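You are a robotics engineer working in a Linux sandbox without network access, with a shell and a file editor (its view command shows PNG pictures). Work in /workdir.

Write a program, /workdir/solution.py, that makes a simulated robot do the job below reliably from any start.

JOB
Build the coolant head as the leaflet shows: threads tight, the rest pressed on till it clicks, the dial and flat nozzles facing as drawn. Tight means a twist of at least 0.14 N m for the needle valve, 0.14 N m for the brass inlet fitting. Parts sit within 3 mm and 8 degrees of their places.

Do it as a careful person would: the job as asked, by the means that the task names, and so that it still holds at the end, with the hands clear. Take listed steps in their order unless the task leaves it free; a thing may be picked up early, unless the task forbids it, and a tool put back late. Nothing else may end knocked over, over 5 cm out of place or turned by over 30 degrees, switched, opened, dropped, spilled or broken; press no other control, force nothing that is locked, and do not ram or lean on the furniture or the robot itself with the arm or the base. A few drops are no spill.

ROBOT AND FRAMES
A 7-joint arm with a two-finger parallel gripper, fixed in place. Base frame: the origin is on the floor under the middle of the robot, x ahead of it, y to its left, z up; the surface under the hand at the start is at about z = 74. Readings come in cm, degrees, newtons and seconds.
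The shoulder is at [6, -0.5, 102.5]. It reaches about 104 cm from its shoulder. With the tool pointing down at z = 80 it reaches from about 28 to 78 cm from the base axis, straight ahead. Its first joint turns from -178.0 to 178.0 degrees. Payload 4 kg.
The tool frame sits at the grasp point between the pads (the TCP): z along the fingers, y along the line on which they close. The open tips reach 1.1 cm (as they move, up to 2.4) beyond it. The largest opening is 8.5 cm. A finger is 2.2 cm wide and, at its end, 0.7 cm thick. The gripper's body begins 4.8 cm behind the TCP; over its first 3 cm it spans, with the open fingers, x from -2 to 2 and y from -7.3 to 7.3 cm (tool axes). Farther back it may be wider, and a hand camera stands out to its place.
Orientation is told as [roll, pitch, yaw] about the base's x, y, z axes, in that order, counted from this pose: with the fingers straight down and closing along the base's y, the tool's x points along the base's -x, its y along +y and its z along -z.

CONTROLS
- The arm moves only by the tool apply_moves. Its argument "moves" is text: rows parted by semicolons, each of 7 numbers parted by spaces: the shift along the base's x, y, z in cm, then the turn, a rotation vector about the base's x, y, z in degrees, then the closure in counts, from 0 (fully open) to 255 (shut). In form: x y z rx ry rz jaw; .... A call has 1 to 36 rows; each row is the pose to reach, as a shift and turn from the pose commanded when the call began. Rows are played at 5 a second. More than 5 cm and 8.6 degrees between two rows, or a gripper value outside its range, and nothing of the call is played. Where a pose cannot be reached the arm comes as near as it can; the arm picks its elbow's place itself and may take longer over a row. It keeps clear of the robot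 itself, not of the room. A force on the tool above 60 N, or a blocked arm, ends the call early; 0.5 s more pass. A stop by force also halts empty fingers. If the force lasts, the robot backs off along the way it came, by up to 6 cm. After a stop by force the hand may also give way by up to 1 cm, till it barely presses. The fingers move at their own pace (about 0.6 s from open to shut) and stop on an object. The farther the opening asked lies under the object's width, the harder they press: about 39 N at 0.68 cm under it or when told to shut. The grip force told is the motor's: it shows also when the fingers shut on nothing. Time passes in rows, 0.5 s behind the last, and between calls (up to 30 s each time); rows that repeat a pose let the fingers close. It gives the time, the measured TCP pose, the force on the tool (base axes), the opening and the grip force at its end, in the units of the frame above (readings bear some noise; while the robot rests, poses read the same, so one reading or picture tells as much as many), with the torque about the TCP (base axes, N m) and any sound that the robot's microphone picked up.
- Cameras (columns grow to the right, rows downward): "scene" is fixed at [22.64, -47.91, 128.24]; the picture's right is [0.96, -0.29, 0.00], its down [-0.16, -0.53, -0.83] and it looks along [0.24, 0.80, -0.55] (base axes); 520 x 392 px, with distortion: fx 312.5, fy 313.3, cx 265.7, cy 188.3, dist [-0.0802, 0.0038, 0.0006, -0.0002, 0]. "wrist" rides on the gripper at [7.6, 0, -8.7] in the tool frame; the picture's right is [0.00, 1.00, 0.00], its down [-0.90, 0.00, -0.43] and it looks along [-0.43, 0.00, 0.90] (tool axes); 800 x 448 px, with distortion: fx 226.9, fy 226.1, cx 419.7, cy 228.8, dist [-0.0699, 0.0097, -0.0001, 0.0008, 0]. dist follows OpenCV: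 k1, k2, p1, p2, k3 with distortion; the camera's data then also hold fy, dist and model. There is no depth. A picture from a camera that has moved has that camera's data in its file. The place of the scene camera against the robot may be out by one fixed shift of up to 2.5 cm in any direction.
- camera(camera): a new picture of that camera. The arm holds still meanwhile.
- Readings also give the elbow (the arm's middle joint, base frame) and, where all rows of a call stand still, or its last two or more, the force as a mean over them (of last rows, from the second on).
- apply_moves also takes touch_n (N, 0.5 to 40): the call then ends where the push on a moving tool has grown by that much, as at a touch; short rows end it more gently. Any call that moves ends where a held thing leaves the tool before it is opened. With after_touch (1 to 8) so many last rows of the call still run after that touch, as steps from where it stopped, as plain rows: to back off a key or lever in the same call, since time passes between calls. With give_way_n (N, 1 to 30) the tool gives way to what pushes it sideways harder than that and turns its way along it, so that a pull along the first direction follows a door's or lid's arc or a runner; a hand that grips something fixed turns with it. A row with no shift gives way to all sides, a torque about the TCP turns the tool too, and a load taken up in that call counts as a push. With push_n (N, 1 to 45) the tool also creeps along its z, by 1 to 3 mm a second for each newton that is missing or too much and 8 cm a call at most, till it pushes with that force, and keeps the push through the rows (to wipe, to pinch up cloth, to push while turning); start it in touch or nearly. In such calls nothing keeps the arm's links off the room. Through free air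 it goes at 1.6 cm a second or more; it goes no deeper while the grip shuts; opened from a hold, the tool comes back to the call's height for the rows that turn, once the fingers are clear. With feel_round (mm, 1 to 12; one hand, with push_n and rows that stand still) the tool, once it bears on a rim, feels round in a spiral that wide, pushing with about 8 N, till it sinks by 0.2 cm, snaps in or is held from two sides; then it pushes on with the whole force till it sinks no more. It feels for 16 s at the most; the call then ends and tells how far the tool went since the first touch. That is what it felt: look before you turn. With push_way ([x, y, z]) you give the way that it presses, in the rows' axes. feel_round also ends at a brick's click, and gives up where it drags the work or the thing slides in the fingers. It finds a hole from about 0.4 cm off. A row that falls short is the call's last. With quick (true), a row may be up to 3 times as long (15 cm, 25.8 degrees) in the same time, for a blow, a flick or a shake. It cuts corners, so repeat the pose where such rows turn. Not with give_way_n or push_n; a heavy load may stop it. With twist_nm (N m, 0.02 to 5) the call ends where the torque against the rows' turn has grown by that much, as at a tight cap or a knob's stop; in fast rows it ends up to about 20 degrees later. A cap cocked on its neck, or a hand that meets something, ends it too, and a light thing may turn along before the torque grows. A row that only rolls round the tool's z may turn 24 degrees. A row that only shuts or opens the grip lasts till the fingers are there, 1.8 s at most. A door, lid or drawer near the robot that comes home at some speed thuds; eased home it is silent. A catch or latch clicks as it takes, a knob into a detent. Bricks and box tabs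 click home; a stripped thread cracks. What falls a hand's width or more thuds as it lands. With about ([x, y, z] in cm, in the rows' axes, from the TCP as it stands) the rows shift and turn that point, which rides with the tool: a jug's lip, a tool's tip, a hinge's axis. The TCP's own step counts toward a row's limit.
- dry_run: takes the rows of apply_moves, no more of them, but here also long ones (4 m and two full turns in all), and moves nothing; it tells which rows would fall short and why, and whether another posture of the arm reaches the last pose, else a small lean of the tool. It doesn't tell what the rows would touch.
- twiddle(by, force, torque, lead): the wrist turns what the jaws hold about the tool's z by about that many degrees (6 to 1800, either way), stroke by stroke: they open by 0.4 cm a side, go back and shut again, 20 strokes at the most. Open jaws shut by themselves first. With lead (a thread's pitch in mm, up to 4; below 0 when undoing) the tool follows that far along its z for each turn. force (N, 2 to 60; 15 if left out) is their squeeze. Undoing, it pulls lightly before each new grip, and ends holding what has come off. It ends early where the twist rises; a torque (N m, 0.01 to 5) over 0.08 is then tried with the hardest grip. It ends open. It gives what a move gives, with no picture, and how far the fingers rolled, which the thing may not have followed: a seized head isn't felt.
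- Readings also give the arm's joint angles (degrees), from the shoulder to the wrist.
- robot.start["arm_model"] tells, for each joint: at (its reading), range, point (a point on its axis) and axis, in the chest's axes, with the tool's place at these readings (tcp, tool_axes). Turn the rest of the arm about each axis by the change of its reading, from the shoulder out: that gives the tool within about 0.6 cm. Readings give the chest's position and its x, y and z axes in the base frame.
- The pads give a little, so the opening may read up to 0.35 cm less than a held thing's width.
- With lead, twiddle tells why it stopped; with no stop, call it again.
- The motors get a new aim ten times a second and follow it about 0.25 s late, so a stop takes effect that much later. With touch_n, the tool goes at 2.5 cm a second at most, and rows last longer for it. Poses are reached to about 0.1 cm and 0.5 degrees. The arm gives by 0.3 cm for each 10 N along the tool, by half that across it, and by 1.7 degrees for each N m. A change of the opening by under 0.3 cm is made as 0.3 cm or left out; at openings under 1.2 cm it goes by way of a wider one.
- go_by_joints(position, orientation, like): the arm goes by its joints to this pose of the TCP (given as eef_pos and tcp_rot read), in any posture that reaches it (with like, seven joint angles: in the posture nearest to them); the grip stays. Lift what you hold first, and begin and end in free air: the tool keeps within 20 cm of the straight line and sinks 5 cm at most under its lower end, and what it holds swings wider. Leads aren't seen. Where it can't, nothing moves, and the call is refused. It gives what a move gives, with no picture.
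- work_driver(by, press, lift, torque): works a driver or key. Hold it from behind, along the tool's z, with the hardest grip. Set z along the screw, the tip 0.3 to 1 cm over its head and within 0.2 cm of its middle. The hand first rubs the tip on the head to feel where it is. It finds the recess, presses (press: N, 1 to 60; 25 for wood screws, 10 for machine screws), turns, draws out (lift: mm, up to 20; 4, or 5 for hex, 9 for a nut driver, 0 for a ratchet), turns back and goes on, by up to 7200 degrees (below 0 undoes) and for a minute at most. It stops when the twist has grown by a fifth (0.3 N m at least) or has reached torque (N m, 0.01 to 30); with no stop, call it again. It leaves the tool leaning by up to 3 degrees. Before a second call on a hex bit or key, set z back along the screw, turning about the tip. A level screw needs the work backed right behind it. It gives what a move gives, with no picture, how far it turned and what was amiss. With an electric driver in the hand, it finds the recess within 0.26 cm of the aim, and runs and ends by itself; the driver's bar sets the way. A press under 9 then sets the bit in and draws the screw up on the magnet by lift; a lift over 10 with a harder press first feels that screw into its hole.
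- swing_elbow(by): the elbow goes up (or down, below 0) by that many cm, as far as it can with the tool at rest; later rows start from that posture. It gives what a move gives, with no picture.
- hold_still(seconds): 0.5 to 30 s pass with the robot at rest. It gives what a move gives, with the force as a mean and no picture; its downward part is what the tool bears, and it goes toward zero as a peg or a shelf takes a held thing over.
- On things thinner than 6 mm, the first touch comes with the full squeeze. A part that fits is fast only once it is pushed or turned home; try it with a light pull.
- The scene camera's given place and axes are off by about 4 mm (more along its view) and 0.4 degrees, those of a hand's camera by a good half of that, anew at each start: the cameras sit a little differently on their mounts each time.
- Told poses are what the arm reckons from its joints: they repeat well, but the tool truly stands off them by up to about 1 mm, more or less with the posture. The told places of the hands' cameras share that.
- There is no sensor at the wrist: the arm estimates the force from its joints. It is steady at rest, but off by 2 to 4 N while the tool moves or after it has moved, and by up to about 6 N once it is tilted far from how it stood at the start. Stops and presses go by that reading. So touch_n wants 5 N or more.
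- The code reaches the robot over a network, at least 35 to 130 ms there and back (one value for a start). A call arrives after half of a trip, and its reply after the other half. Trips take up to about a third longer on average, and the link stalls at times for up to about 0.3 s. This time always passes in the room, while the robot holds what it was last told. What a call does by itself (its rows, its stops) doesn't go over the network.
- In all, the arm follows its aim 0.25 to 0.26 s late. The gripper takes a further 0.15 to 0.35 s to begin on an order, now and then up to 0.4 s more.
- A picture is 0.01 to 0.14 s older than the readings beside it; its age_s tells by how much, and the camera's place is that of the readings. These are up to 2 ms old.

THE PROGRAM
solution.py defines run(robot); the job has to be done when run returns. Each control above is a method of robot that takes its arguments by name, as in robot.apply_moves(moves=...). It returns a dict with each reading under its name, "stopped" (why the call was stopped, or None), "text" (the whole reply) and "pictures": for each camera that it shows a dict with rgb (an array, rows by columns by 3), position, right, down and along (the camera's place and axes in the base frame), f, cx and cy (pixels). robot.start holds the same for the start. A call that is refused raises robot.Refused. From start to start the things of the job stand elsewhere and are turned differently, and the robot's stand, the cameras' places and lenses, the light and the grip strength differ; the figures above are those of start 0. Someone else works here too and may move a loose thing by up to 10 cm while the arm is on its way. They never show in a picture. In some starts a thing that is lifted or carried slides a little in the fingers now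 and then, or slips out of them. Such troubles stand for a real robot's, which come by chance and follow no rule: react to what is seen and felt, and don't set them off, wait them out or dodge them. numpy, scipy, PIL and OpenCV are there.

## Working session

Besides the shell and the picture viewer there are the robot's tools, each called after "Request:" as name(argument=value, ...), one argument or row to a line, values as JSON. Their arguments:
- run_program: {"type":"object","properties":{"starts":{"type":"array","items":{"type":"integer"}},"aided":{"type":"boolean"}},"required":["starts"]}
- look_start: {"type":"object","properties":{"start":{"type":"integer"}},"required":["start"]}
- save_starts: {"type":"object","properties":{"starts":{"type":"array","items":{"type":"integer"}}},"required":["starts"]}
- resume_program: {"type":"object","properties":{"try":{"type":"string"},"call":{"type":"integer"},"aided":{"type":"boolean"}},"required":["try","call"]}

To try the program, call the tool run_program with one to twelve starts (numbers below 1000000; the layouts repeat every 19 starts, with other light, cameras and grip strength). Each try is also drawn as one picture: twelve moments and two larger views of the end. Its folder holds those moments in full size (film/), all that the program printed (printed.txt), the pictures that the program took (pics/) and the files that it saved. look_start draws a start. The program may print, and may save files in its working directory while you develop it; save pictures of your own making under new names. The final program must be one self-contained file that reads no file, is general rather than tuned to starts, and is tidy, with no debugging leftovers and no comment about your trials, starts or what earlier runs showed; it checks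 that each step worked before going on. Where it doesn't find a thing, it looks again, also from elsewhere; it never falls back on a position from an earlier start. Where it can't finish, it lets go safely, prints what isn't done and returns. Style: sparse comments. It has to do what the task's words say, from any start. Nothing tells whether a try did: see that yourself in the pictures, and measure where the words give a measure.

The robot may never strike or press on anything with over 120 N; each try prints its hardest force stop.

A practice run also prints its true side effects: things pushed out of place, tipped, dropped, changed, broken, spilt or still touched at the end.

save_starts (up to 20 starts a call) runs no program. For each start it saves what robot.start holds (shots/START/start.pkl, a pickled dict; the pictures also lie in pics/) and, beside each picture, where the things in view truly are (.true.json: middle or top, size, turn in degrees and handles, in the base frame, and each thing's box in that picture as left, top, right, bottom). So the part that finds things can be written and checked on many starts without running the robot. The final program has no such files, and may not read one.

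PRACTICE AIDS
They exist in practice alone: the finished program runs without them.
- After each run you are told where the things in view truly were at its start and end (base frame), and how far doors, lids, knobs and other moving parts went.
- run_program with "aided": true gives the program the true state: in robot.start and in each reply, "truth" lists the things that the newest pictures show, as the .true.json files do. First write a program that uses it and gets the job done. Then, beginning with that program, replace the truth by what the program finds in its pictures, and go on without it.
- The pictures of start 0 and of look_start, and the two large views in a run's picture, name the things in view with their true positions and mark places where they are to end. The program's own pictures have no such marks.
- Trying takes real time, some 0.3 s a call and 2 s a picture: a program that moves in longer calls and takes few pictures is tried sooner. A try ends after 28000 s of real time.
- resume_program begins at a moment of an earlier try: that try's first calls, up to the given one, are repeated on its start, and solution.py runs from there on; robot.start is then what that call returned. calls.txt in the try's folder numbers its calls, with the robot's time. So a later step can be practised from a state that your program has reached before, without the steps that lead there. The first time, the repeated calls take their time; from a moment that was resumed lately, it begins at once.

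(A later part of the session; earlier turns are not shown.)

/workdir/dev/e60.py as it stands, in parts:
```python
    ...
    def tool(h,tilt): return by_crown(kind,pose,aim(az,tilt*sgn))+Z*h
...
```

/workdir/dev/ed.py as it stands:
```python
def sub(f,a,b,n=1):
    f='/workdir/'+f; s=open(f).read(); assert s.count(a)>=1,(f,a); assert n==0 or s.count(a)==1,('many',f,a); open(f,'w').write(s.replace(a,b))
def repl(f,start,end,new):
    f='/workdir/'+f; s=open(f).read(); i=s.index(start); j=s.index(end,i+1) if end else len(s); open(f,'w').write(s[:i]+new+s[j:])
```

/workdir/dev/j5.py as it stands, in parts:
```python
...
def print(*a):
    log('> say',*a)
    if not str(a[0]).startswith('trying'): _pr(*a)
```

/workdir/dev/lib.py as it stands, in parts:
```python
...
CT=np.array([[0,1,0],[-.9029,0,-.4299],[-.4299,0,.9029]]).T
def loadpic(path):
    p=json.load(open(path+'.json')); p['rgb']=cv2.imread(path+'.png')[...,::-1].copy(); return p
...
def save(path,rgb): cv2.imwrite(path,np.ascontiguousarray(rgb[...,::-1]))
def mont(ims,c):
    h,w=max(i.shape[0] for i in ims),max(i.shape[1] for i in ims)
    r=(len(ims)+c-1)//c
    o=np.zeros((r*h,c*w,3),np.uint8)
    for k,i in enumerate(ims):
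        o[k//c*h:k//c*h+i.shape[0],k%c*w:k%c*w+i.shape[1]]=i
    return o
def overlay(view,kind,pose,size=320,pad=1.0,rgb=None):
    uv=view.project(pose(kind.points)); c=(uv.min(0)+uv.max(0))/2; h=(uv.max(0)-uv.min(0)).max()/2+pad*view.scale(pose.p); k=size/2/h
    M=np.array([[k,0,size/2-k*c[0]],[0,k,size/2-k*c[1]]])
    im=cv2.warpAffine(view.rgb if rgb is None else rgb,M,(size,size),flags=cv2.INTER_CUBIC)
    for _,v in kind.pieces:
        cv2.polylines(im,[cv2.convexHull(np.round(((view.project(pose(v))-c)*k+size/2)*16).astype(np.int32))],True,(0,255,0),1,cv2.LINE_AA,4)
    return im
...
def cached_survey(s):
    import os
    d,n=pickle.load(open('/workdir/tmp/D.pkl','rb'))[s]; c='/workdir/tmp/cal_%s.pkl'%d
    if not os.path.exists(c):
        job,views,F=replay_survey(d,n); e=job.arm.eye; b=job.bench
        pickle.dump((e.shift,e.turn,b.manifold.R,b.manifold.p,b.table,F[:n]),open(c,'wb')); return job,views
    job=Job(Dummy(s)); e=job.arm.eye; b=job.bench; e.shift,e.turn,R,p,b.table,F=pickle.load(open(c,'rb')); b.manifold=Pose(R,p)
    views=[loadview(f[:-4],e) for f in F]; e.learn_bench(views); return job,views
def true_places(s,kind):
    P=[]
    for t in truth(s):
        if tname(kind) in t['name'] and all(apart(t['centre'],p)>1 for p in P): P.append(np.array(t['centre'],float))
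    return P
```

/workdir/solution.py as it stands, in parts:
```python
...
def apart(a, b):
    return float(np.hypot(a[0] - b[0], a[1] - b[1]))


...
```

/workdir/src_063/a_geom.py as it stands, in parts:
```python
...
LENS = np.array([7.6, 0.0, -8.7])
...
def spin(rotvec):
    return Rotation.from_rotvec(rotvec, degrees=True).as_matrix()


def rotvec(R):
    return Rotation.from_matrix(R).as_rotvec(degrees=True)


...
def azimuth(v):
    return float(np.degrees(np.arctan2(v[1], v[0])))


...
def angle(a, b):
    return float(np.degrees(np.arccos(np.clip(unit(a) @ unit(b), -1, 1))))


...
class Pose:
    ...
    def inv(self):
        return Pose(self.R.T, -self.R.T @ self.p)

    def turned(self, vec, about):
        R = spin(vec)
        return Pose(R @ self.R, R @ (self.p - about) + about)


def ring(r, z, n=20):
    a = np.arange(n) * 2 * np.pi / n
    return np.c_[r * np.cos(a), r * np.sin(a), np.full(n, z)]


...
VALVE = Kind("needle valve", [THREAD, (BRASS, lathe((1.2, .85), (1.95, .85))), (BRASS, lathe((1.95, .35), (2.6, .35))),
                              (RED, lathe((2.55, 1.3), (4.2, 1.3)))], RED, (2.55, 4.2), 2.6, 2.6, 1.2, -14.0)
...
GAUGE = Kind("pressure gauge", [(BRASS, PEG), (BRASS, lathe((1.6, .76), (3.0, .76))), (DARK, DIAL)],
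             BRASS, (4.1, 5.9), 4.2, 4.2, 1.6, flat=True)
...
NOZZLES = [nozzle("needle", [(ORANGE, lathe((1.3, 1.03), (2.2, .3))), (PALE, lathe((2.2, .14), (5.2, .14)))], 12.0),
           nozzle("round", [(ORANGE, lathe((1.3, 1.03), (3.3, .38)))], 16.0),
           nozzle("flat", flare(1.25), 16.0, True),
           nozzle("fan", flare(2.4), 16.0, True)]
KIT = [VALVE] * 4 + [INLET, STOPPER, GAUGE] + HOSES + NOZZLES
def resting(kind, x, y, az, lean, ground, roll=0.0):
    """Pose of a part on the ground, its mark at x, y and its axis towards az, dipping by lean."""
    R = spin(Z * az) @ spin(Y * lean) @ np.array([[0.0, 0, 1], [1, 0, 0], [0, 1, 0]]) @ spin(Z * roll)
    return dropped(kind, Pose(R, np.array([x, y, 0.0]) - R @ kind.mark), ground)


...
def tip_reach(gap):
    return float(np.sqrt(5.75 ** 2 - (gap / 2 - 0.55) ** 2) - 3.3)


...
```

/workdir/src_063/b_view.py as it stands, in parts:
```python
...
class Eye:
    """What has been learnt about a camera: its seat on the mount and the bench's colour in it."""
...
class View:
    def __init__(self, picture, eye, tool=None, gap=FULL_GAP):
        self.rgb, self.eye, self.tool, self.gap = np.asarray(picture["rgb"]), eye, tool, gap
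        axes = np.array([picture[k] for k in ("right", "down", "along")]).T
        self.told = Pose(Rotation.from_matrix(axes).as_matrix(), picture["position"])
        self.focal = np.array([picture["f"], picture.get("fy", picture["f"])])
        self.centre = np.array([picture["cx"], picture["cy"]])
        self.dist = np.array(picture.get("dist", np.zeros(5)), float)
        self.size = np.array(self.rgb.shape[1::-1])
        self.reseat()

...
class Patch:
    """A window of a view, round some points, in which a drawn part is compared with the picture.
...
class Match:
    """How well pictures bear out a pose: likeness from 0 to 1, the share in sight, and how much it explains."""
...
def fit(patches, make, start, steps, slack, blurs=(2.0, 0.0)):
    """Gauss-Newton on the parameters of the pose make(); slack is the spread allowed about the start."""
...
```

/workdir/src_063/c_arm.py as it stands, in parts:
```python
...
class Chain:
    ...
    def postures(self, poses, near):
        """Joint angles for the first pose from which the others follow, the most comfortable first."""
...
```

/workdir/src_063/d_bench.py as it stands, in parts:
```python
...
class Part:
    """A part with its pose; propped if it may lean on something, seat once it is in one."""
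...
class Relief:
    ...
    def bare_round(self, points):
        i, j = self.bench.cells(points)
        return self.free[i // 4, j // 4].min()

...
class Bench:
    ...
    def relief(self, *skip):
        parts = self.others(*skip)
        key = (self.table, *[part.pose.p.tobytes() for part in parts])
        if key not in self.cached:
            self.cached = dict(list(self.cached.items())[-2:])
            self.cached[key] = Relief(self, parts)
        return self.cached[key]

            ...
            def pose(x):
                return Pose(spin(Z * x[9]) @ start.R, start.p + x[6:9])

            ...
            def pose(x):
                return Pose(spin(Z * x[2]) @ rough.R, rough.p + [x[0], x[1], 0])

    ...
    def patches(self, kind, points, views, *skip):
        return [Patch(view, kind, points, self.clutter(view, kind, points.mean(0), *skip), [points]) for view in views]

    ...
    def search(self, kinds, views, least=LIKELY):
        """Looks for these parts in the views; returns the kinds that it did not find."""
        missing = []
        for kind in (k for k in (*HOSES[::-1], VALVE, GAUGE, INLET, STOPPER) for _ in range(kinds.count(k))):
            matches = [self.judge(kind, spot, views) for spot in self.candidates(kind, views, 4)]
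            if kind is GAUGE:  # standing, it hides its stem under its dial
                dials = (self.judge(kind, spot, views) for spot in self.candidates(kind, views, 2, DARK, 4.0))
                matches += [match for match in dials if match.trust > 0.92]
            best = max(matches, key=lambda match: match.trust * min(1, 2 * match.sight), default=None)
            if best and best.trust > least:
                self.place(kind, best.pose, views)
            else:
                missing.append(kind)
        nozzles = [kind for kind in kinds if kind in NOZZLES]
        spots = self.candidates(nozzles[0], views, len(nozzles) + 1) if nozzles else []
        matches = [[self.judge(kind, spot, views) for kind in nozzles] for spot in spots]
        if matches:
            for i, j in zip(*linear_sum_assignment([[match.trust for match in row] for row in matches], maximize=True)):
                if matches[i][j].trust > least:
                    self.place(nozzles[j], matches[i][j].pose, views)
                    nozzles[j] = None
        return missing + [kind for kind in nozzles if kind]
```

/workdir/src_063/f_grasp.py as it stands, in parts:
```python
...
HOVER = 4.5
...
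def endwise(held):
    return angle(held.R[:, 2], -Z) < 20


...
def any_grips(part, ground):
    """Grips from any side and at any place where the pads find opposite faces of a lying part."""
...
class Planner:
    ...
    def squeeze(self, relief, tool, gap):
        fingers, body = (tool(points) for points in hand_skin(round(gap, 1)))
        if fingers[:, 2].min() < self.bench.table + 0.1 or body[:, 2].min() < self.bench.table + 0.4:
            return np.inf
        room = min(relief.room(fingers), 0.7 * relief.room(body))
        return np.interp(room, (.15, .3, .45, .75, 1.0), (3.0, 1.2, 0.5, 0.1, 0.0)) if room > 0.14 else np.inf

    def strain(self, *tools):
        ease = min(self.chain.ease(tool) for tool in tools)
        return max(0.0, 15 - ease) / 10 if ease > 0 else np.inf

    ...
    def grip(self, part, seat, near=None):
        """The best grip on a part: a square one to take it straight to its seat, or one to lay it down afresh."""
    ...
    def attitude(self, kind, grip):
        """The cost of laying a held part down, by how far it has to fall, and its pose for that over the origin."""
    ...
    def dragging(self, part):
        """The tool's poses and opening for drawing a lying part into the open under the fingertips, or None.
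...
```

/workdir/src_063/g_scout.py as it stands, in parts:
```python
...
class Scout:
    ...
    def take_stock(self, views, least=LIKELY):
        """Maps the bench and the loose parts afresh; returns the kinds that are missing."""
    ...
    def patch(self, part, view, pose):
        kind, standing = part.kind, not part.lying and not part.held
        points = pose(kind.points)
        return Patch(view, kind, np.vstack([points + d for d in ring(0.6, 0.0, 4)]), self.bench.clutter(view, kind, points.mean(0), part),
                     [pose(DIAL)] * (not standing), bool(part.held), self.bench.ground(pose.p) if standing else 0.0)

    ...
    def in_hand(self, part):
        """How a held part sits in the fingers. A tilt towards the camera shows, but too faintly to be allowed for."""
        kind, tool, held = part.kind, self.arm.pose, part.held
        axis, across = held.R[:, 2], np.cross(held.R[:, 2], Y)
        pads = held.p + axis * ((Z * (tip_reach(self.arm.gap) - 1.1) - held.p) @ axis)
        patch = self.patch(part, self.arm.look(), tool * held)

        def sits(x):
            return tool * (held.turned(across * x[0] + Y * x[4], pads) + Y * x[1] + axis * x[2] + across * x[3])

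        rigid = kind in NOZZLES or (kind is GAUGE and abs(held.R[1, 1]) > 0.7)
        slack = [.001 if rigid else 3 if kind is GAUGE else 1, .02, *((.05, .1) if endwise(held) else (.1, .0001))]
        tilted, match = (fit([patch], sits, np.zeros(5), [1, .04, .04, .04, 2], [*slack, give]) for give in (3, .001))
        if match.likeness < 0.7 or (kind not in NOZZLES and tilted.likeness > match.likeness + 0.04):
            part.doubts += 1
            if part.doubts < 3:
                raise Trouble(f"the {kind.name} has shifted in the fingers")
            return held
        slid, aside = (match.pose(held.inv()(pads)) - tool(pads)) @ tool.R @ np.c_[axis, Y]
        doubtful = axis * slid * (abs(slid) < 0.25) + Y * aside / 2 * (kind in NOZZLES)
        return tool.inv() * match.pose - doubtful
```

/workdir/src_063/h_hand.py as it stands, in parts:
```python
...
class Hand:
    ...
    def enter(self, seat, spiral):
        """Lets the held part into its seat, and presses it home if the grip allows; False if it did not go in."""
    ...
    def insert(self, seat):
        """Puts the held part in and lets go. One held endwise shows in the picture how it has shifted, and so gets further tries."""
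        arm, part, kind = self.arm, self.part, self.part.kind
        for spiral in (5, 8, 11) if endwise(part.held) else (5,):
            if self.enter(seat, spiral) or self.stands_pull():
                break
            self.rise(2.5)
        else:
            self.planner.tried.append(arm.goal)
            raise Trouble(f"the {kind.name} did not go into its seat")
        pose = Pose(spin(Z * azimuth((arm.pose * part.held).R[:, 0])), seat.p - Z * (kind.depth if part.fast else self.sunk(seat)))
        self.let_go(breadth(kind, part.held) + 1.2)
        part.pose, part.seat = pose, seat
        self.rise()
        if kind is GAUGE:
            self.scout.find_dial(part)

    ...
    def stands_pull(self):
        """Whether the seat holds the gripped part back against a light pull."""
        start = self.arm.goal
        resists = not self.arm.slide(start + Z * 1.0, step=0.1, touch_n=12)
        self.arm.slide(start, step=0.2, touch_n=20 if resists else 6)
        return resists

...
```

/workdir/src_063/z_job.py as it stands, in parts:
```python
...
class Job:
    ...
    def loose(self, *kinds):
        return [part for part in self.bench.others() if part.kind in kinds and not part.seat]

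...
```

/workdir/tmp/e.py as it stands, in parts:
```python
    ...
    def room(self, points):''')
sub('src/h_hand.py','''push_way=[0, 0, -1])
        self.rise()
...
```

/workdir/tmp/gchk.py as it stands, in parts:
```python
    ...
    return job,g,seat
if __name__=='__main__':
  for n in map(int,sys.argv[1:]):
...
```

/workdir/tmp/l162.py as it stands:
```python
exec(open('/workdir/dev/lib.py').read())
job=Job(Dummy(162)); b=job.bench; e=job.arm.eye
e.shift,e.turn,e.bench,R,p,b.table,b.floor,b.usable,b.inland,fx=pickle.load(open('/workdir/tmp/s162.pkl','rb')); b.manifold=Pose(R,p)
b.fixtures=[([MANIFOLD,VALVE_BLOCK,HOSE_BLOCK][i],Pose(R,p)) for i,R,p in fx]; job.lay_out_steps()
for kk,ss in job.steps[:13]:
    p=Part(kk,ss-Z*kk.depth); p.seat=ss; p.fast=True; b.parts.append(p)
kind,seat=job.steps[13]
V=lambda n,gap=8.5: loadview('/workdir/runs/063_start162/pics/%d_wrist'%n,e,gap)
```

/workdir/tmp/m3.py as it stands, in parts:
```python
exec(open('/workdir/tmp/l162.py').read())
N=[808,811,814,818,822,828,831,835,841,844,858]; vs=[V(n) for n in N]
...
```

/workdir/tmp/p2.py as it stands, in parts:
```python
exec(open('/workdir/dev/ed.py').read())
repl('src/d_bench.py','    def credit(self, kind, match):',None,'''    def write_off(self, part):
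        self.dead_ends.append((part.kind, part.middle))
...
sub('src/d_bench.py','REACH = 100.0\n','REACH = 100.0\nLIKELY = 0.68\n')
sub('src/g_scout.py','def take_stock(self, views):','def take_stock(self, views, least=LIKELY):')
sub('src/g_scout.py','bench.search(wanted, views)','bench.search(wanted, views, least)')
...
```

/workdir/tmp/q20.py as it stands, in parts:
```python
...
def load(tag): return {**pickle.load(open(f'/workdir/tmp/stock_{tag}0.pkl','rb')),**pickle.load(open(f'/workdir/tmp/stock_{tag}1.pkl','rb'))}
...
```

View /workdir/tmp/m1.png

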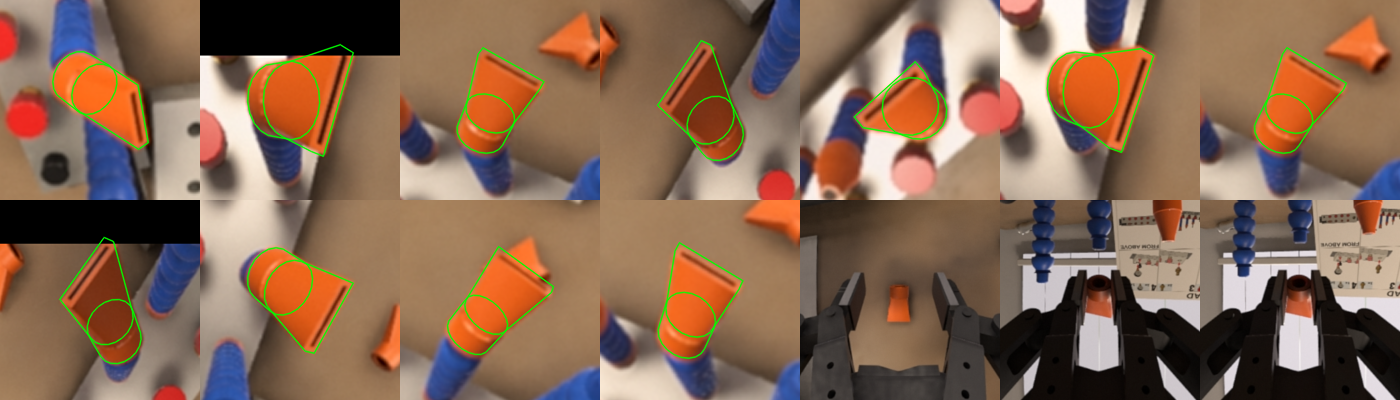

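```bash
cd /workdir; sed -n '/^class View/,/^# -----.*the arm/p' src/b_view.py | head -175; cat > tmp/m4.py <<'E'
exec(open('/workdir/tmp/l162.py').read())
def both(kind,view,tool,held,gap,patch):
    axis, across = held.R[:, 2], np.cross(held.R[:, 2], Y)
    pads = held.p + axis * ((Z * (tip_reach(gap) - 1.1) - held.p) @ axis)
    def sits(x): return tool * (held.turned(across * x[0] + Y * x[4], pads) + Y * x[1] + axis * x[2] + across * x[3])
    slack = [.001, .02, *((.05, .1) if endwise(held) else (.1, .0001))]
    t,m=(fit([patch], sits, np.zeros(5), [1, .04, .04, .04, 2], [*slack, give]) for give in (3, .001))
    t2=fit([patch], sits, np.zeros(5), [1, .04, .04, .04, 2], [*slack, 15])
    ang=lambda k:rotvec((tool.inv()*k.pose).R@held.R.T)[1]
    slid=(m.pose(held.inv()(pads)) - tool(pads)) @ tool.R @ axis
    return 'rigid %.2f slid %5.2f | t3 %5.2f %5.1f | t15 %5.2f %5.1f'%(m.likeness,slid,t.likeness-m.likeness,ang(t),t2.likeness-m.likeness,ang(t2)),m,t2
if __name__=='__main__':
  ims=[]
  for n,k in ((787,kind),(912,kind),(1008,kind),(1078,kind)):
    v=V(n,2.0); p=loadpic('/workdir/runs/063_start162/pics/%d_wrist'%n)
    R=Rotation.from_matrix(np.array([p[k] for k in ('right','down','along')]).T@CT.T).as_matrix(); tool=Pose(R,np.array(p['position'])-R@LENS)
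    held=tool.inv()*Pose(spin(Z*azimuth(R[:,1])),seat.p+2.5*Z); part=Part(k,seat); part.held=held
    s,m,t=both(k,v,tool,held,2.0,job.scout.patch(part,v,tool*held)); print(n,'tilt',round(angle(held.R[:,2],-Z)),s)
    ims+=[overlay(v,k,q,200,1.0) for q in (tool*held,m.pose,t.pose)]
  save('tmp/m1.png',mont(ims,6))
E
python tmp/m4.py; grep -l "hand.*pkl" tmp/*.py dev/*.py | head
```

```text
class View:
    def __init__(self, picture, eye, tool=None, gap=FULL_GAP):
        self.rgb, self.eye, self.tool, self.gap = np.asarray(picture["rgb"]), eye, tool, gap
        axes = np.array([picture[k] for k in ("right", "down", "along")]).T
        self.told = Pose(Rotation.from_matrix(axes).as_matrix(), picture["position"])
        self.focal = np.array([picture["f"], picture.get("fy", picture["f"])])
        self.centre = np.array([picture["cx"], picture["cy"]])
        self.dist = np.array(picture.get("dist", np.zeros(5)), float)
        self.size = np.array(self.rgb.shape[1::-1])
        self.reseat()

    def reseat(self):
        self.cam = self.told * Pose(spin(self.eye.turn), self.eye.shift)

    def project(self, points, cam=None):
        cam = cam or self.cam
        q = (np.asarray(points, float) - cam.p) @ cam.R
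        xy = q[..., :2] / np.maximum(q[..., 2:], 1e-3)
        xy *= np.minimum(1, 4 / np.maximum(np.linalg.norm(xy, axis=-1, keepdims=True), 1e-9))
        x, y = xy[..., 0], xy[..., 1]
        k1, k2, p1, p2, k3 = self.dist
        r = x * x + y * y
        g = 1 + r * (k1 + r * (k2 + r * k3))
        bent = np.stack([x * g + 2 * p1 * x * y + p2 * (r + 2 * x * x), y * g + p1 * (r + 2 * y * y) + 2 * p2 * x * y], -1)
        return bent * self.focal + self.centre

    def on_plane(self, uv, z):
        K = np.array([[self.focal[0], 0, self.centre[0]], [0, self.focal[1], self.centre[1]], [0, 0, 1]])
        xy = cv2.undistortPoints(np.asarray(uv, float).reshape(-1, 1, 2), K, self.dist)[:, 0]
        rays = np.c_[xy, np.ones(len(xy))] @ self.cam.R.T
        return self.cam.p + rays * (z - self.cam.p[2]) / np.minimum(rays[:, 2:], -1e-3)

    def sample(self, image, points):
        uv = self.project(points)
        return ndimage.map_coordinates(image, [uv[..., 1], uv[..., 0]], np.float32, order=1, mode="nearest")

    def scale(self, point):
        """Pixels per cm at a point."""
        return self.focal[0] / np.linalg.norm(point - self.cam.p, axis=-1)

    def cover(self, solids, grow=0):
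        """Mask of the pixels that convex solids cover."""
        mask = np.zeros(self.rgb.shape[:2], np.uint8)
        for solid in solids:
            mesh = skin(solid, 1.5) if len(solid) == 8 else solid
            mesh = mesh[(mesh - self.cam.p) @ self.cam.R[:, 2] > 0.5]
            if len(mesh) > 2:
                cv2.fillConvexPoly(mask, cv2.convexHull(np.round(self.project(mesh) * 8).astype(np.int32)), 1, 8, 3)
        return (cv2.dilate(mask, disc(grow)) if grow else mask) > 0

    def hand(self):
        return self.cover([self.tool(v) for v in hand_pieces(self.gap)[:15]], 4)

    def shows(self, points, rim=6):
        uv = np.round(self.project(points)).astype(int)
        inside = ((uv >= rim) & (uv < self.size - rim)).all(-1)
        uv = np.clip(uv, 0, self.size - 1)
        return inside & ~self.hand[uv[..., 1], uv[..., 0]]

    def light(self):
        return self.rgb[..., 1].astype(np.uint16) + self.rgb[..., 2] + 20

    def maps(self):
        """How much each pixel looks like each of the kit's colours, and like the bench, from 0 to 255."""
        u, v, grey = chroma(self.rgb)
        u, v, grey = u - self.eye.bench[0], v - self.eye.bench[1], grey / self.eye.bench[2]
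        sheen = ramp(np.maximum(u, v), .06, .16) * ramp(self.rgb[..., 1] / np.float32(self.eye.bench[2]), .8, 1.1)
        u, v = u * (1 + sheen), v * (1 + sheen)
        reddish = ramp(.27 * u - v, -.06, .06)
        yellowish = ramp(.32 * v + .12 - u, -.06, .06)
        unblue = ramp(v, -.5, -.36)
        warmth = (u + v + .38) * grey
        black = ramp(-grey, -.8, -.55) * ramp(-warmth, -.17, -.06) * unblue * ramp(-u, -.2, -.1)
        return np.uint8(0.5 + 255 * np.stack([
            ramp(u, .15, .65) * reddish,
            ramp(v, .08, .36) * yellowish,
            ramp(u, .1, .42) * (1 - reddish) * (1 - yellowish),
            ramp(-v, .28, .6),
            np.maximum(black, cv2.dilate(black, disc(1)) * ramp(-grey, -.75, -.5)),
            ramp(-(u + v), .1, .26) * unblue * ramp(-u, 0, .06) * ramp(grey, .55, .8),
            ramp(-np.hypot(u, v), -.15, -.08) * ramp(grey, .25, .38)], -1))

    def colour(self, which, window=np.s_[:, :]):
        return self.maps[window][..., which] / np.float32(255)

    def spots(self, z, step=0.2):
        """Dark round spots on a bright ground, as points in the plane z."""
        span = np.arange(-42, 42, step)
        grid = [self.cam.p[0], self.cam.p[1], z] + np.stack(np.meshgrid(span, span, [0.0]), -1)[:, :, 0]
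        light = np.log(np.maximum(self.sample(self.light, grid), 20))
        hoop = disc(7) - np.pad(disc(6), 1)
        depth = cv2.erode(cv2.GaussianBlur(light, (0, 0), 0.8), hoop) - cv2.GaussianBlur(light, (0, 0), 2.2)
        found = grid[peaks(depth, 0.12, 8)]
        return found[self.shows(found)][:60]

    def hole(self, point, radius):
        """The pixel at the middle of a dark circle near a point, if its edge is seen all round."""
        spokes = ring(1.0, 0.0, 32)
        if not self.shows(point + 1.4 * radius * spokes).all() or unit(self.cam.p - point)[2] < 0.55:
            return None
        span = np.arange(-.6, .61, .06)
        tries = point + np.stack(np.meshgrid(span, span, [0.0]), -1).reshape(-1, 1, 3)
        edge = np.log(self.sample(self.light, tries + spokes * (radius + .13)) / self.sample(self.light, tries + spokes * (radius - .13)))
        score = np.minimum(edge, 0.4).mean(1)
        if not score.max() > 0.15:
            return None
        point, radii = tries[score.argmax(), 0], radius + np.arange(-.25, .251, .01)
        basis = np.c_[spokes[:, :2], np.ones(32)]
        for _ in range(2):
            rise = np.maximum(np.gradient(self.sample(self.light, point + spokes[:, None] * radii[:, None]), axis=1), 0) ** 3
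            found = rise @ radii / (rise.sum(1) + 1e-9)
            circle = np.linalg.lstsq(basis, found, rcond=None)[0]
            point = point + [circle[0], circle[1], 0]
        return self.project(point) if np.std(basis @ circle - found) < 0.04 else None


class Patch:
    """A window of a view, round some points, in which a drawn part is compared with the picture.

    Pale pixels within the solids dial count as the gauge's; what is below ground is not drawn.
    Between the fingers a part is in deep shade, where orange passes for red and steel is not pale.
    """

    def __init__(self, view, kind, points, hidden, dial, held=False, ground=0.0):
        self.view, self.kind, self.ground = view, kind, ground
        uv, self.scale = view.project(points), view.scale(points.mean(0))
        self.low = np.clip(np.floor(uv.min(0) - 0.9 * self.scale - 2), 0, view.size - 2).astype(int)
        high = np.clip(np.ceil(uv.max(0) + 0.9 * self.scale + 2), self.low + 2, view.size).astype(int)
        self.step = 2 if self.scale > 14 else 3
        self.shape = tuple(high - self.low)
        window = np.s_[self.low[1]:high[1], self.low[0]:high[0]]
        self.seen = view.colour(kind.colours, window)
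        self.weight = np.full(self.seen.shape, self.scale ** -0.5, np.float32)
        self.weight[view.hand[window]] *= [float(held and c not in (DARK, PALE)) for c in kind.colours]
        self.weight[hidden[window]] = 0
        if PALE in kind.colours:
            self.weight[..., kind.colours.index(PALE)] *= 0.0 if held else 0.5
        if held and ORANGE in kind.colours:
            self.seen[..., 0] += view.colour(RED, window)
        if kind is GAUGE:
            face = view.colour(PALE, window) * view.cover(dial, 2)[window]
            self.seen[..., 1] = np.minimum(self.seen[..., 1] + face, 1)

    def draw(self, pose):
        kind, k = self.kind, self.step
        world = np.maximum(pose(kind.points), [-np.inf, -np.inf, self.ground])
        uv = np.round(((self.view.project(world) - self.low + .5) * k - .5) * 16).astype(np.int32)
        far = np.linalg.norm(world - self.view.cam.p, axis=1)
        ends = np.cumsum([0] + [len(v) for _, v in kind.pieces])
        canvas = np.zeros((self.shape[1] * k, self.shape[0] * k, 3), np.uint8)
        for i in np.argsort([-far[a:b].mean() for a, b in zip(ends, ends[1:])]):
            paint = [255 * (c == kind.colours.index(kind.pieces[i][0])) for c in range(3)]
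            cv2.fillConvexPoly(canvas, cv2.convexHull(uv[ends[i]:ends[i + 1]]), paint, cv2.LINE_AA, 4)
        small = cv2.resize(canvas.astype(np.float32), self.shape, interpolation=cv2.INTER_AREA)
        return cv2.GaussianBlur(small, (0, 0), 0.7)[..., :len(kind.colours)] / 255

    def misfit(self, pose, blur=0.0):
        error = (self.draw(pose) - self.seen) * self.weight
        return (cv2.GaussianBlur(error, (0, 0), blur) if blur else error).ravel()

    def centred(self, pose):
        """The pose moved level to where its drawing lies best on the picture."""
        reach, mark = int(1.3 * self.scale), pose(self.kind.mark)
        worth = np.pad((2 * self.seen - 0.8) * self.weight ** 2, ((reach, reach), (reach, reach), (0, 0)))
        shift = np.array(cv2.minMaxLoc(cv2.matchTemplate(worth, self.draw(pose), cv2.TM_CCORR))[3]) - reach
        return pose + (self.view.on_plane(self.view.project(mark) + shift, mark[2])[0] - mark)

    def sums(self, pose):
        """Overlap of drawing and picture, the drawing, the picture near it, and the drawing were all in sight."""
        drawn = self.draw(pose)
        near = cv2.dilate(drawn.max(-1), disc(int((1.2 if self.kind is STOPPER else 0.5) * self.scale) + 1))[..., None] > 0.3
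        d, s = drawn * self.weight, self.seen * self.weight
787 tilt 61 rigid 0.75 slid -0.56 | t3  0.14  40.2 | t15  0.14  40.5
912 tilt 49 rigid 0.93 slid -0.03 | t3  0.01 -26.8 | t15  0.01 -27.2
1008 tilt 49 rigid 0.95 slid  0.16 | t3  0.01   4.0 | t15  0.01   3.6
1078 tilt 42 rigid 0.93 slid  0.15 | t3  0.00   5.0 | t15  0.00   5.1
tmp/b1.py
tmp/h1.py
tmp/h2.py
tmp/h3.py
tmp/h4.py
tmp/q1.py
tmp/q24.py
dev/j1.py
dev/j2.py
dev/j3.py
```

```bash
cd /workdir; cat > tmp/m5.py <<'E'
exec(open('/workdir/tmp/m4.py').read().split("if __name__")[0])
F=sorted(glob.glob('/workdir/runs/0[456]*/hand*.pkl'))[::-1]; k=0
for f in F:
    d=pickle.load(open(f,'rb')); kd=KIT[d['kind']]
    if kd not in NOZZLES: continue
    k+=1
    if k%2!=int(sys.argv[1]): continue
    if k>260: break
    ey=Eye(); ey.shift,ey.turn,ey.bench=d['eye']; R,p=d['told']; tool=Pose(*d['tool']); held=Pose(*d['held'])
    v=View(dict(rgb=cv2.imdecode(d['png'],1),right=R[:,0],down=R[:,1],along=R[:,2],position=p,f=d['focal'][0],fy=d['focal'][1],cx=d['centre'][0],cy=d['centre'][1],dist=d['dist']),ey,tool,d['gap'])
    pts=(tool*held)(kd.points); hid=np.unpackbits(d['hidden'])[:v.rgb.shape[0]*v.rgb.shape[1]].reshape(v.rgb.shape[:2])>0
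    patch=Patch(v,kd,np.vstack([pts+q for q in ring(.6,0.,4)]),hid,[],True)
    print(f[14:],kd.name.split()[0],round(angle(held.R[:,2],-Z)),both(kd,v,tool,held,d['gap'],patch)[0],flush=True)
E
time (timeout 70 python tmp/m5.py 0 > tmp/g1.txt 2>&1 & timeout 70 python tmp/m5.py 1 > tmp/g2.txt 2>&1; wait); cat tmp/g1.txt tmp/g2.txt | wc -l; cat tmp/g1.txt tmp/g2.txt | sort -k10,10 -g -r | head -24; echo; cat tmp/g1.txt tmp/g2.txt | sort -k5,5 -g | head -8; sed -n '/^class Match/,$p' src/b_view.py
```

```text
249
042_start84/hand044.pkl fan 45 rigid 0.73 slid  0.06 | t3  0.12  41.6 | t15  0.12  42.0
061_start153/hand051.pkl needle 0 rigid 0.81 slid -0.29 | t3  0.10 -30.9 | t15  0.10 -31.0
051_start131/hand049.pkl fan 42 rigid 0.80 slid  0.29 | t3  0.08  37.8 | t15  0.07  39.0
043_start81/hand045.pkl fan 49 rigid 0.66 slid -0.02 | t3  0.08  58.4 | t15  0.08  60.3
061_start156/hand084.pkl flat 42 rigid 0.81 slid -0.24 | t3  0.07  45.5 | t15  0.07  46.5
061_start154/hand083.pkl fan 45 rigid 0.82 slid -0.05 | t3  0.07  33.7 | t15  0.07  34.2
058_start139/hand046.pkl fan 45 rigid 0.81 slid  0.27 | t3  0.07  40.1 | t15  0.07  41.7
047_start110/hand042.pkl fan 42 rigid 0.80 slid  0.01 | t3  0.07  35.4 | t15  0.07  34.8
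061_start153/hand071.pkl fan 42 rigid 0.82 slid -0.05 | t3  0.06  33.0 | t15  0.06  32.9
058_start145/hand041.pkl fan 42 rigid 0.82 slid  0.10 | t3  0.06  34.1 | t15  0.06  33.0
051_start129/hand042.pkl fan 61 rigid 0.79 slid  0.13 | t3  0.06  26.6 | t15  0.06  26.8
046_start109/hand048.pkl fan 49 rigid 0.77 slid  0.04 | t3  0.06  35.9 | t15  0.07  35.3
046_start105/hand045.pkl fan 42 rigid 0.81 slid  0.18 | t3  0.06  36.6 | t15  0.06  38.4
045_start99/hand042.pkl fan 61 rigid 0.74 slid  0.12 | t3  0.06  29.0 | t15  0.07  27.4
044_start89/hand048.pkl fan 55 rigid 0.79 slid  0.08 | t3  0.06  34.3 | t15  0.06  33.9
043_start86/hand045.pkl fan 42 rigid 0.81 slid  0.07 | t3  0.06  33.2 | t15  0.06  34.0
042_start84/hand050.pkl fan 61 rigid 0.79 slid  0.09 | t3  0.06  23.5 | t15  0.05  23.7
061_start156/hand091.pkl fan 49 rigid 0.84 slid  0.08 | t3  0.05  25.4 | t15  0.04  27.2
061_start156/hand057.pkl needle 38 rigid 0.82 slid -0.62 | t3  0.05  19.4 | t15  0.05  17.4
061_start156/hand055.pkl needle 38 rigid 0.84 slid -0.00 | t3  0.05  16.8 | t15  0.05  17.6
061_start156/hand054.pkl needle 38 rigid 0.84 slid -0.52 | t3  0.05  16.9 | t15  0.05  15.5
058_start142/hand045.pkl fan 61 rigid 0.79 slid  0.16 | t3  0.05  24.1 | t15  0.05  23.4
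051_start132/hand041.pkl fan 42 rigid 0.82 slid -0.01 | t3  0.05  31.7 | t15  0.05  30.6
051_start130/hand043.pkl fan 61 rigid 0.81 slid  0.19 | t3  0.05  23.3 | t15  0.05  23.2

044_start89/hand037.pkl needle 64 rigid 0.63 slid  0.03 | t3 -0.01  -4.0 | t15 -0.01  -4.1
043_start81/hand045.pkl fan 49 rigid 0.66 slid -0.02 | t3  0.08  58.4 | t15  0.08  60.3
046_start108/hand035.pkl needle 64 rigid 0.70 slid -0.12 | t3 -0.03  -5.5 | t15 -0.03  -5.0
046_start106/hand039.pkl fan 61 rigid 0.71 slid  0.07 | t3  0.05  48.1 | t15  0.05  48.0
057_start143/hand003.pkl needle 64 rigid 0.72 slid  0.08 | t3  0.01  -4.5 | t15  0.01  -4.7
042_start83/hand049.pkl fan 61 rigid 0.73 slid  0.07 | t3  0.04  45.1 | t15  0.04  46.4
042_start84/hand044.pkl fan 45 rigid 0.73 slid  0.06 | t3  0.12  41.6 | t15  0.12  42.0
045_start102/hand049.pkl fan 61 rigid 0.73 slid  0.00 | t3  0.05  34.8 | t15  0.05  34.4
class Match:
    """How well pictures bear out a pose: likeness from 0 to 1, the share in sight, and how much it explains."""

    def __init__(self, patches, pose):
        both, drawn, seen, whole = sum((patch.sums(pose) for patch in patches), np.full(4, 1e-6))
        self.pose, self.likeness, self.sight = pose, 2 * both / (drawn + seen + 0.5), drawn / (whole + 0.5)
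        self.gain, self.trust = 2 * both - drawn, self.likeness * (1.0 if len(patches) > 1 else 0.85)


def fit(patches, make, start, steps, slack, blurs=(2.0, 0.0)):
    """Gauss-Newton on the parameters of the pose make(); slack is the spread allowed about the start."""
    x, steps, stiff = np.array(start, float), np.array(steps, float), 0.06 / np.array(slack, float)

    def residual(x, blur):
        pose = make(x)
        return np.concatenate([patch.misfit(pose, blur) for patch in patches] + [(x - start) * stiff])

    for blur in blurs:
        r = residual(x, blur)
        for _ in range(8):
            J = np.array([residual(x + d, blur) - residual(x - d, blur) for d in np.diag(steps)], float).T / 2
            move = np.clip(-np.linalg.solve(J.T @ J + 1e-6 * np.eye(len(x)), J.T @ r), -15, 15)
            tries = [(x + move * steps * f, residual(x + move * steps * f, blur)) for f in (1.6, 1.0, 0.4)]
            new, r_new = min(tries, key=lambda t: t[1] @ t[1])
            if r_new @ r_new >= r @ r:
                break
            x, r = new, r_new
            if np.abs(move).max() < 0.1:
                break
    return Match(patches, make(x))
real	1m10.018s
user	2m17.106s
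sys	0m1.293s
```

```bash
cd /workdir; python - <<'E'
exec(open('/workdir/dev/ed.py').read())
sub('src/g_scout.py','if match.likeness < 0.7 or (kind not in NOZZLES and tilted.likeness > match.likeness + 0.04):','if match.likeness < 0.7 or tilted.likeness > match.likeness + (0.09 if kind in NOZZLES else 0.04):')
sub('src/h_hand.py','if self.enter(seat, spiral) or self.stands_pull():','if self.enter(seat, spiral) or (kind not in NOZZLES and self.stands_pull()):')
sub('src/d_bench.py','''            for i, j in zip(*linear_sum_assignment([[match.trust for match in row] for row in matches], maximize=True)):
''','''            margins = [[max(0.0, match.trust - least) ** 2 for match in row] for row in matches]
            for i, j in zip(*linear_sum_assignment(margins, maximize=True)):
''')
E
cat > tmp/m6.py <<'E'
exec(open('/workdir/tmp/l162.py').read())
vs=[V(n) for n in (828,831,835,841,844,848,852,854,856,858,860,862,864,867)]
print('stock missing',[k.name for k in job.scout.take_stock(vs)],[(p.kind.name,p.middle) for p in job.loose(*KIT)])
b.parts=[p for p in b.parts if p.seat]
vs=[V(n) for n in (938,941,944,948,954,957,961)]
print('missing',[k.name for k in b.search(NOZZLES[2:],vs)],[(p.kind.name,p.middle,p.propped,p.pose.R[2]) for p in job.loose(*KIT)])
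part=job.loose(kind)[0]; pl=job.planner
save('tmp/m1.png',mont([overlay(v,kind,part.pose,200,2.0) for v in vs],7))
print('grip',pl.grip(part,seat),'drag',pl.dragging(part), 'bare',b.relief(part).bare_round(part.pose(kind.points)))
ground=max(b.table,part.pose(kind.points)[:,2].min()); G=list(any_grips(part,ground)); wo=b.relief(part); print(len(G))
for g in G:
    s=pl.squeeze(wo,g.tool,g.width)
    if s<np.inf: print('tilt %.0f az %.0f w %.1f risk %.1f sq %.1f strain %.1f att %.1f post %d'%(angle(g.tool.R[:,2],-Z),azimuth(g.tool.R[:,2]),g.width,g.risk,s,pl.strain(g.tool,g.tool+Z*HOVER),pl.attitude(kind,g)[0],len(job.pilot.postures(g.tool+Z*HOVER,g.tool))))
E
time python tmp/m6.py | head -50; sed -n '/^def ways_to_lie/,/^def /p' src/a_geom.py
```

```text
stock missing ['flat nozzle'] [('fan nozzle', array([65.99, 21.26, 74.89]))]
missing [] [('fan nozzle', array([42.36, 17.41, 74.89]), np.False_, array([ 0.  ,  0.96, -0.28])), ('flat nozzle', array([58.37, 19.31, 74.89]), np.False_, array([ 0.  ,  0.96, -0.28]))]
grip <__main__.Grip object at 0x7f7f890cc650> drag (<__main__.Pose object at 0x7f7f890e8170>, <__main__.Pose object at 0x7f7f890e8230>, 1.6) bare 0.6
907
tilt 20 az 130 w 2.1 risk 0.7 sq 0.4 strain 0.0 att 0.0 post 30
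tilt 20 az 130 w 2.1 risk 0.4 sq 1.1 strain 0.0 att 0.0 post 30
tilt 20 az 130 w 2.1 risk 0.3 sq 1.1 strain 0.0 att 0.0 post 30
tilt 20 az 130 w 2.1 risk 0.3 sq 2.3 strain 0.0 att 0.0 post 30
tilt 20 az 130 w 2.1 risk 1.9 sq 0.4 strain 0.0 att 0.0 post 30
tilt 20 az 130 w 2.1 risk 1.4 sq 0.4 strain 0.0 att 0.0 post 30
tilt 20 az 130 w 2.1 risk 1.4 sq 1.1 strain 0.0 att 0.0 post 30
tilt 20 az 130 w 2.1 risk 1.6 sq 1.1 strain 0.0 att 0.0 post 30
tilt 40 az 130 w 2.1 risk 1.1 sq 2.3 strain 0.0 att 0.0 post 30
tilt 40 az 130 w 2.1 risk 0.6 sq 1.1 strain 0.0 att 0.0 post 30
tilt 40 az 130 w 2.1 risk 0.4 sq 0.4 strain 0.0 att 0.0 post 30
tilt 40 az 130 w 2.1 risk 0.4 sq 0.4 strain 0.0 att 0.0 post 30
tilt 40 az 130 w 2.1 risk 0.2 sq 0.4 strain 0.0 att 0.0 post 30
tilt 40 az 130 w 2.1 risk 0.8 sq 0.5 strain 0.0 att 0.0 post 30
tilt 40 az 130 w 2.2 risk 1.6 sq 1.2 strain 0.0 att 0.0 post 30
tilt 40 az 130 w 2.0 risk 2.0 sq 0.4 strain 0.0 att 0.0 post 30
tilt 40 az 130 w 2.1 risk 1.9 sq 0.4 strain 0.0 att 0.0 post 30
tilt 40 az 130 w 2.1 risk 1.6 sq 0.4 strain 0.0 att 0.0 post 30
tilt 40 az 130 w 2.1 risk 1.6 sq 0.4 strain 0.0 att 0.0 post 30
tilt 40 az 130 w 2.1 risk 1.6 sq 0.4 strain 0.0 att 0.0 post 30
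tilt 40 az 130 w 2.0 risk 2.0 sq 0.5 strain 0.0 att 0.0 post 30
tilt 40 az 130 w 2.1 risk 2.4 sq 1.2 strain 0.0 att 0.0 post 30
tilt 52 az 130 w 2.1 risk 0.6 sq 2.3 strain 0.0 att 0.0 post 30
tilt 52 az 130 w 2.1 risk 0.4 sq 2.3 strain 0.0 att 0.0 post 30
tilt 52 az 130 w 2.1 risk 0.4 sq 2.3 strain 0.0 att 0.0 post 30
tilt 52 az 130 w 2.1 risk 0.2 sq 1.1 strain 0.0 att 0.0 post 30
tilt 52 az 130 w 2.1 risk 0.8 sq 1.1 strain 0.0 att 0.0 post 30
tilt 52 az 130 w 2.2 risk 1.5 sq 1.2 strain 0.0 att 0.0 post 30
tilt 52 az 130 w 2.0 risk 1.8 sq 2.3 strain 0.0 att 0.0 post 30
tilt 52 az 130 w 2.1 risk 1.8 sq 1.1 strain 0.0 att 0.0 post 30
tilt 52 az 130 w 2.1 risk 1.6 sq 1.1 strain 0.0 att 0.0 post 30
tilt 52 az 130 w 2.1 risk 1.6 sq 0.4 strain 0.0 att 0.0 post 30
tilt 52 az 130 w 2.1 risk 1.6 sq 0.4 strain 0.0 att 0.0 post 30
tilt 52 az 130 w 2.1 risk 2.5 sq 0.5 strain 0.0 att 0.0 post 30
tilt 52 az 130 w 2.2 risk 2.6 sq 1.2 strain 0.0 att 0.0 post 30
tilt 62 az 130 w 2.2 risk 2.7 sq 2.3 strain 0.5 att 0.0 post 30
tilt 20 az 145 w 2.3 risk 2.8 sq 0.4 strain 0.0 att 0.0 post 30
tilt 20 az 145 w 2.3 risk 2.8 sq 0.4 strain 0.0 att 0.0 post 30
tilt 20 az 145 w 2.2 risk 3.1 sq 0.4 strain 0.0 att 0.0 post 30
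tilt 20 az 145 w 2.2 risk 3.8 sq 0.4 strain 0.0 att 0.0 post 30
tilt 20 az 145 w 2.3 risk 4.1 sq 0.4 strain 0.0 att 0.0 post 30
tilt 20 az 145 w 2.3 risk 4.5 sq 1.1 strain 0.0 att 0.0 post 30
tilt 20 az 145 w 2.4 risk 4.6 sq 2.3 strain 0.0 att 0.0 post 30
tilt 40 az 145 w 2.2 risk 1.6 sq 0.4 strain 0.5 att 0.0 post 30
tilt 40 az 145 w 2.2 risk 2.1 sq 0.4 strain 0.4 att 0.0 post 30
tilt 40 az 145 w 2.3 risk 2.7 sq 0.4 strain 0.3 att 0.0 post 30
def ways_to_lie(kind):
    """The lean and roll with which a part can lie: a valve also level on its knob, the gauge also on its rim."""
    return [(kind.lean, 0)] + {VALVE: [(0.0, 0)], GAUGE: [(-18.0, 90)]}.get(kind, [])


class Fixture:
    """A drilled block; the origin is the middle of its top and y runs along it."""

    def __init__(self, size, holes, extras=()):
        width, length, self.height = size
        self.holes = np.array([(x, y, 0.0) for x, y, _ in holes])
        self.radii = [r for _, _, r in holes]
        self.solids = [box((-width / 2, width / 2), (-length / 2, length / 2), (-self.height, 0)), *extras]


ROW = 8.1 - 5.4 * np.arange(5)
MANIFOLD = Fixture((8.2, 31.6, 3.42), [(0, 13.5, .58)] + [(-2.3, y, .58) for y in ROW[:4]] + [(-2.3, ROW[4], .96)]
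                   + [(2.3, y, .96) for y in ROW],
                   [box((-3, 3), (15.8 * end, 18 * end), (-3.42, -3.05)) for end in (1, -1)]
                   + [lathe((-3.1, .5), (-2.65, .5)) + [x, y, 0] for x in (-1.8, 1.8) for y in (-16.9, 16.9)])
VALVE_BLOCK = Fixture((11, 16, 2.4), [(x, y, .62) for x in (-3, 3) for y in (-5.5, 0, 5.5)])
HOSE_BLOCK = Fixture((6, 25, 2.4), [(0, y, .62) for y in 4.8 * np.arange(-2, 3)])


def tip_reach(gap):
real	0m14.147s
user	0m18.396s
sys	0m0.222s
```

View /workdir/tmp/m1.png

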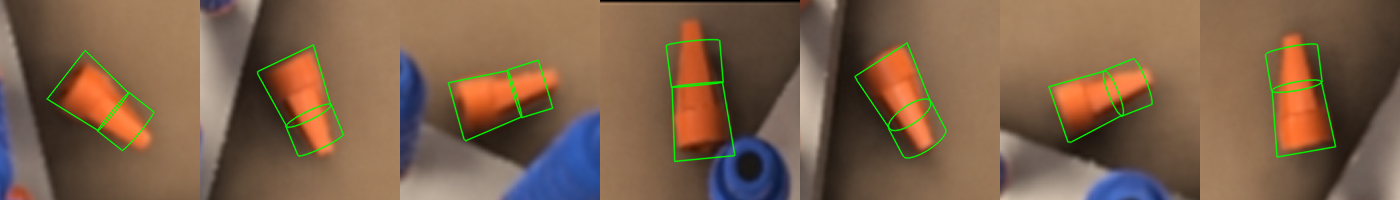

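```bash
cd /workdir; python - <<'E'
exec(open('/workdir/dev/ed.py').read())
sub('src/a_geom.py','''    """The lean and roll with which a part can lie: a valve also level on its knob, the gauge also on its rim."""
    return [(kind.lean, 0)] + {VALVE: [(0.0, 0)], GAUGE: [(-18.0, 90)]}.get(kind, [])''','''    """The lean and roll with which a part can lie: a valve also level on its knob, the gauge and the flat nozzle also on edge."""
    return [(kind.lean, 0)] + {VALVE: [(0.0, 0)], GAUGE: [(-18.0, 90)], NOZZLES[2]: [(-3.3, 90)]}.get(kind, [])''')
s=open('/workdir/tmp/m6.py').read().split("print('grip'")[0]
s+='''
print('like',Match(b.patches(kind,part.pose(kind.points),vs,part),part.pose).likeness)
D=lambda g:g and 'tilt %.0f az %.0f w %.1f risk %.1f open %.1f sq %d'%(angle(g.tool.R[:,2],-Z),azimuth(g.tool.R[:,2]),g.width,g.risk,g.opening,g.square)
print(D(pl.grip(part,seat)),'drag',bool(pl.dragging(part)))
keep=part.pose
for az in range(0,360,60):
    part.pose=resting(kind,45,-10,az,-3.3,b.table,90); g=pl.grip(part,seat); print(az,D(g), g and pl.attitude(kind,g)[0])
'''
open('/workdir/tmp/m6.py','w').write(s)
E
time python tmp/m6.py
```

```text
stock missing ['flat nozzle'] [('fan nozzle', array([65.99, 21.26, 74.89]))]
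missing [] [('fan nozzle', array([42.36, 17.41, 74.89]), np.False_, array([ 0.  ,  0.96, -0.28])), ('flat nozzle', array([58.49, 19.15, 75.2 ]), np.False_, array([1.  , 0.  , 0.06]))]
like 0.9810855990657129
tilt 20 az 144 w 2.1 risk 2.1 open 4.5 sq 0 drag True
0 tilt 45 az -180 w 2.1 risk 0.0 open 4.5 sq 1 0.0
60 tilt 38 az -120 w 2.1 risk 0.0 open 4.5 sq 1 0.0
120 tilt 45 az -60 w 2.1 risk 0.8 open 4.5 sq 1 0.0
180 tilt 28 az -0 w 2.1 risk 1.3 open 4.5 sq 1 0.0
240 tilt 45 az 60 w 2.1 risk 0.0 open 4.5 sq 1 0.0
300 tilt 38 az 120 w 2.1 risk 0.0 open 4.5 sq 1 0.0
real	0m13.471s
user	0m17.805s
sys	0m0.212s
```

View /workdir/tmp/m1.png

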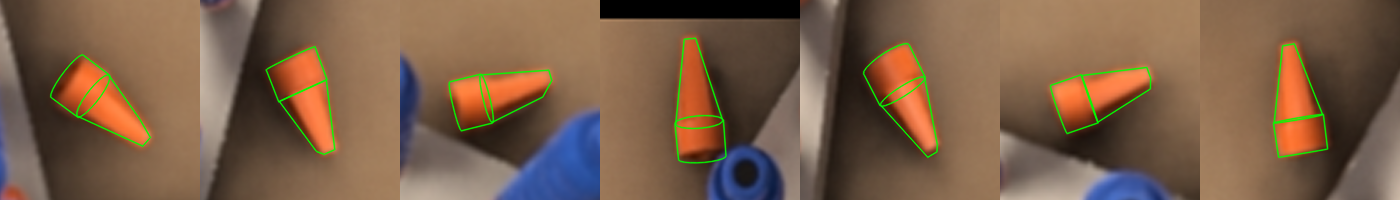

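```bash
cd /workdir; cat > tmp/m7.py <<'E'
exec(open('/workdir/dev/lib.py').read())
D=pickle.load(open('/workdir/tmp/D.pkl','rb')); S=sorted({s%19:s for s in sorted(D)}.values())
for s in S[int(sys.argv[1])::2]:
    job,views=cached_survey(s); b=job.bench; miss=job.scout.take_stock(views); out=[]
    for k in NOZZLES:
        p=job.loose(k); T=true_places(s,k)
        out.append('%s %s%s'%(k.name[:4],'%.1f'%min(apart(p[0].middle,t) for t in T) if p and T else '?',' EDGE' if p and k.flat and abs(p[0].pose.R[2,0])>.5 else ''))
    print(s,[k.name for k in miss],*out,flush=True)
E
export OMP_NUM_THREADS=1 OPENBLAS_NUM_THREADS=1; time (timeout 200 python tmp/m7.py 0 > tmp/g1.txt 2>&1 & timeout 200 python tmp/m7.py 1 > tmp/g2.txt 2>&1; wait); cat tmp/g1.txt tmp/g2.txt; cat src/[a-z]_*.py > solution.py; python -c "import solution"
```

```text
93 [] need 0.2 roun 0.1 flat 0.1 fan  0.1
95 [] need 0.1 roun 0.1 flat 0.1 fan  0.1
97 [] need 0.1 roun 0.1 flat 0.1 fan  0.0
99 [] need 0.3 roun 0.1 flat 0.2 fan  0.2
101 [] need 0.2 roun 0.1 flat 0.2 fan  0.1
103 [] need 0.1 roun 0.0 flat 0.1 fan  0.1
105 [] need 0.1 roun 0.1 flat 0.1 fan  0.1
94 [] need 0.1 roun 0.0 flat 0.1 fan  0.1
96 [] need 0.1 roun 0.1 flat 0.1 fan  0.1
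98 [] need 0.1 roun 0.0 flat 0.1 fan  0.0
100 [] need 0.0 roun 0.1 flat 0.1 fan  0.1
102 [] need 0.2 roun 0.3 flat 0.3 fan  0.3
104 [] need 0.1 roun 0.1 flat 0.1 fan  0.2
106 [] need 0.1 roun 0.1 flat 0.1 fan  0.0
real	3m20.025s
user	6m34.687s
sys	0m1.134s
```

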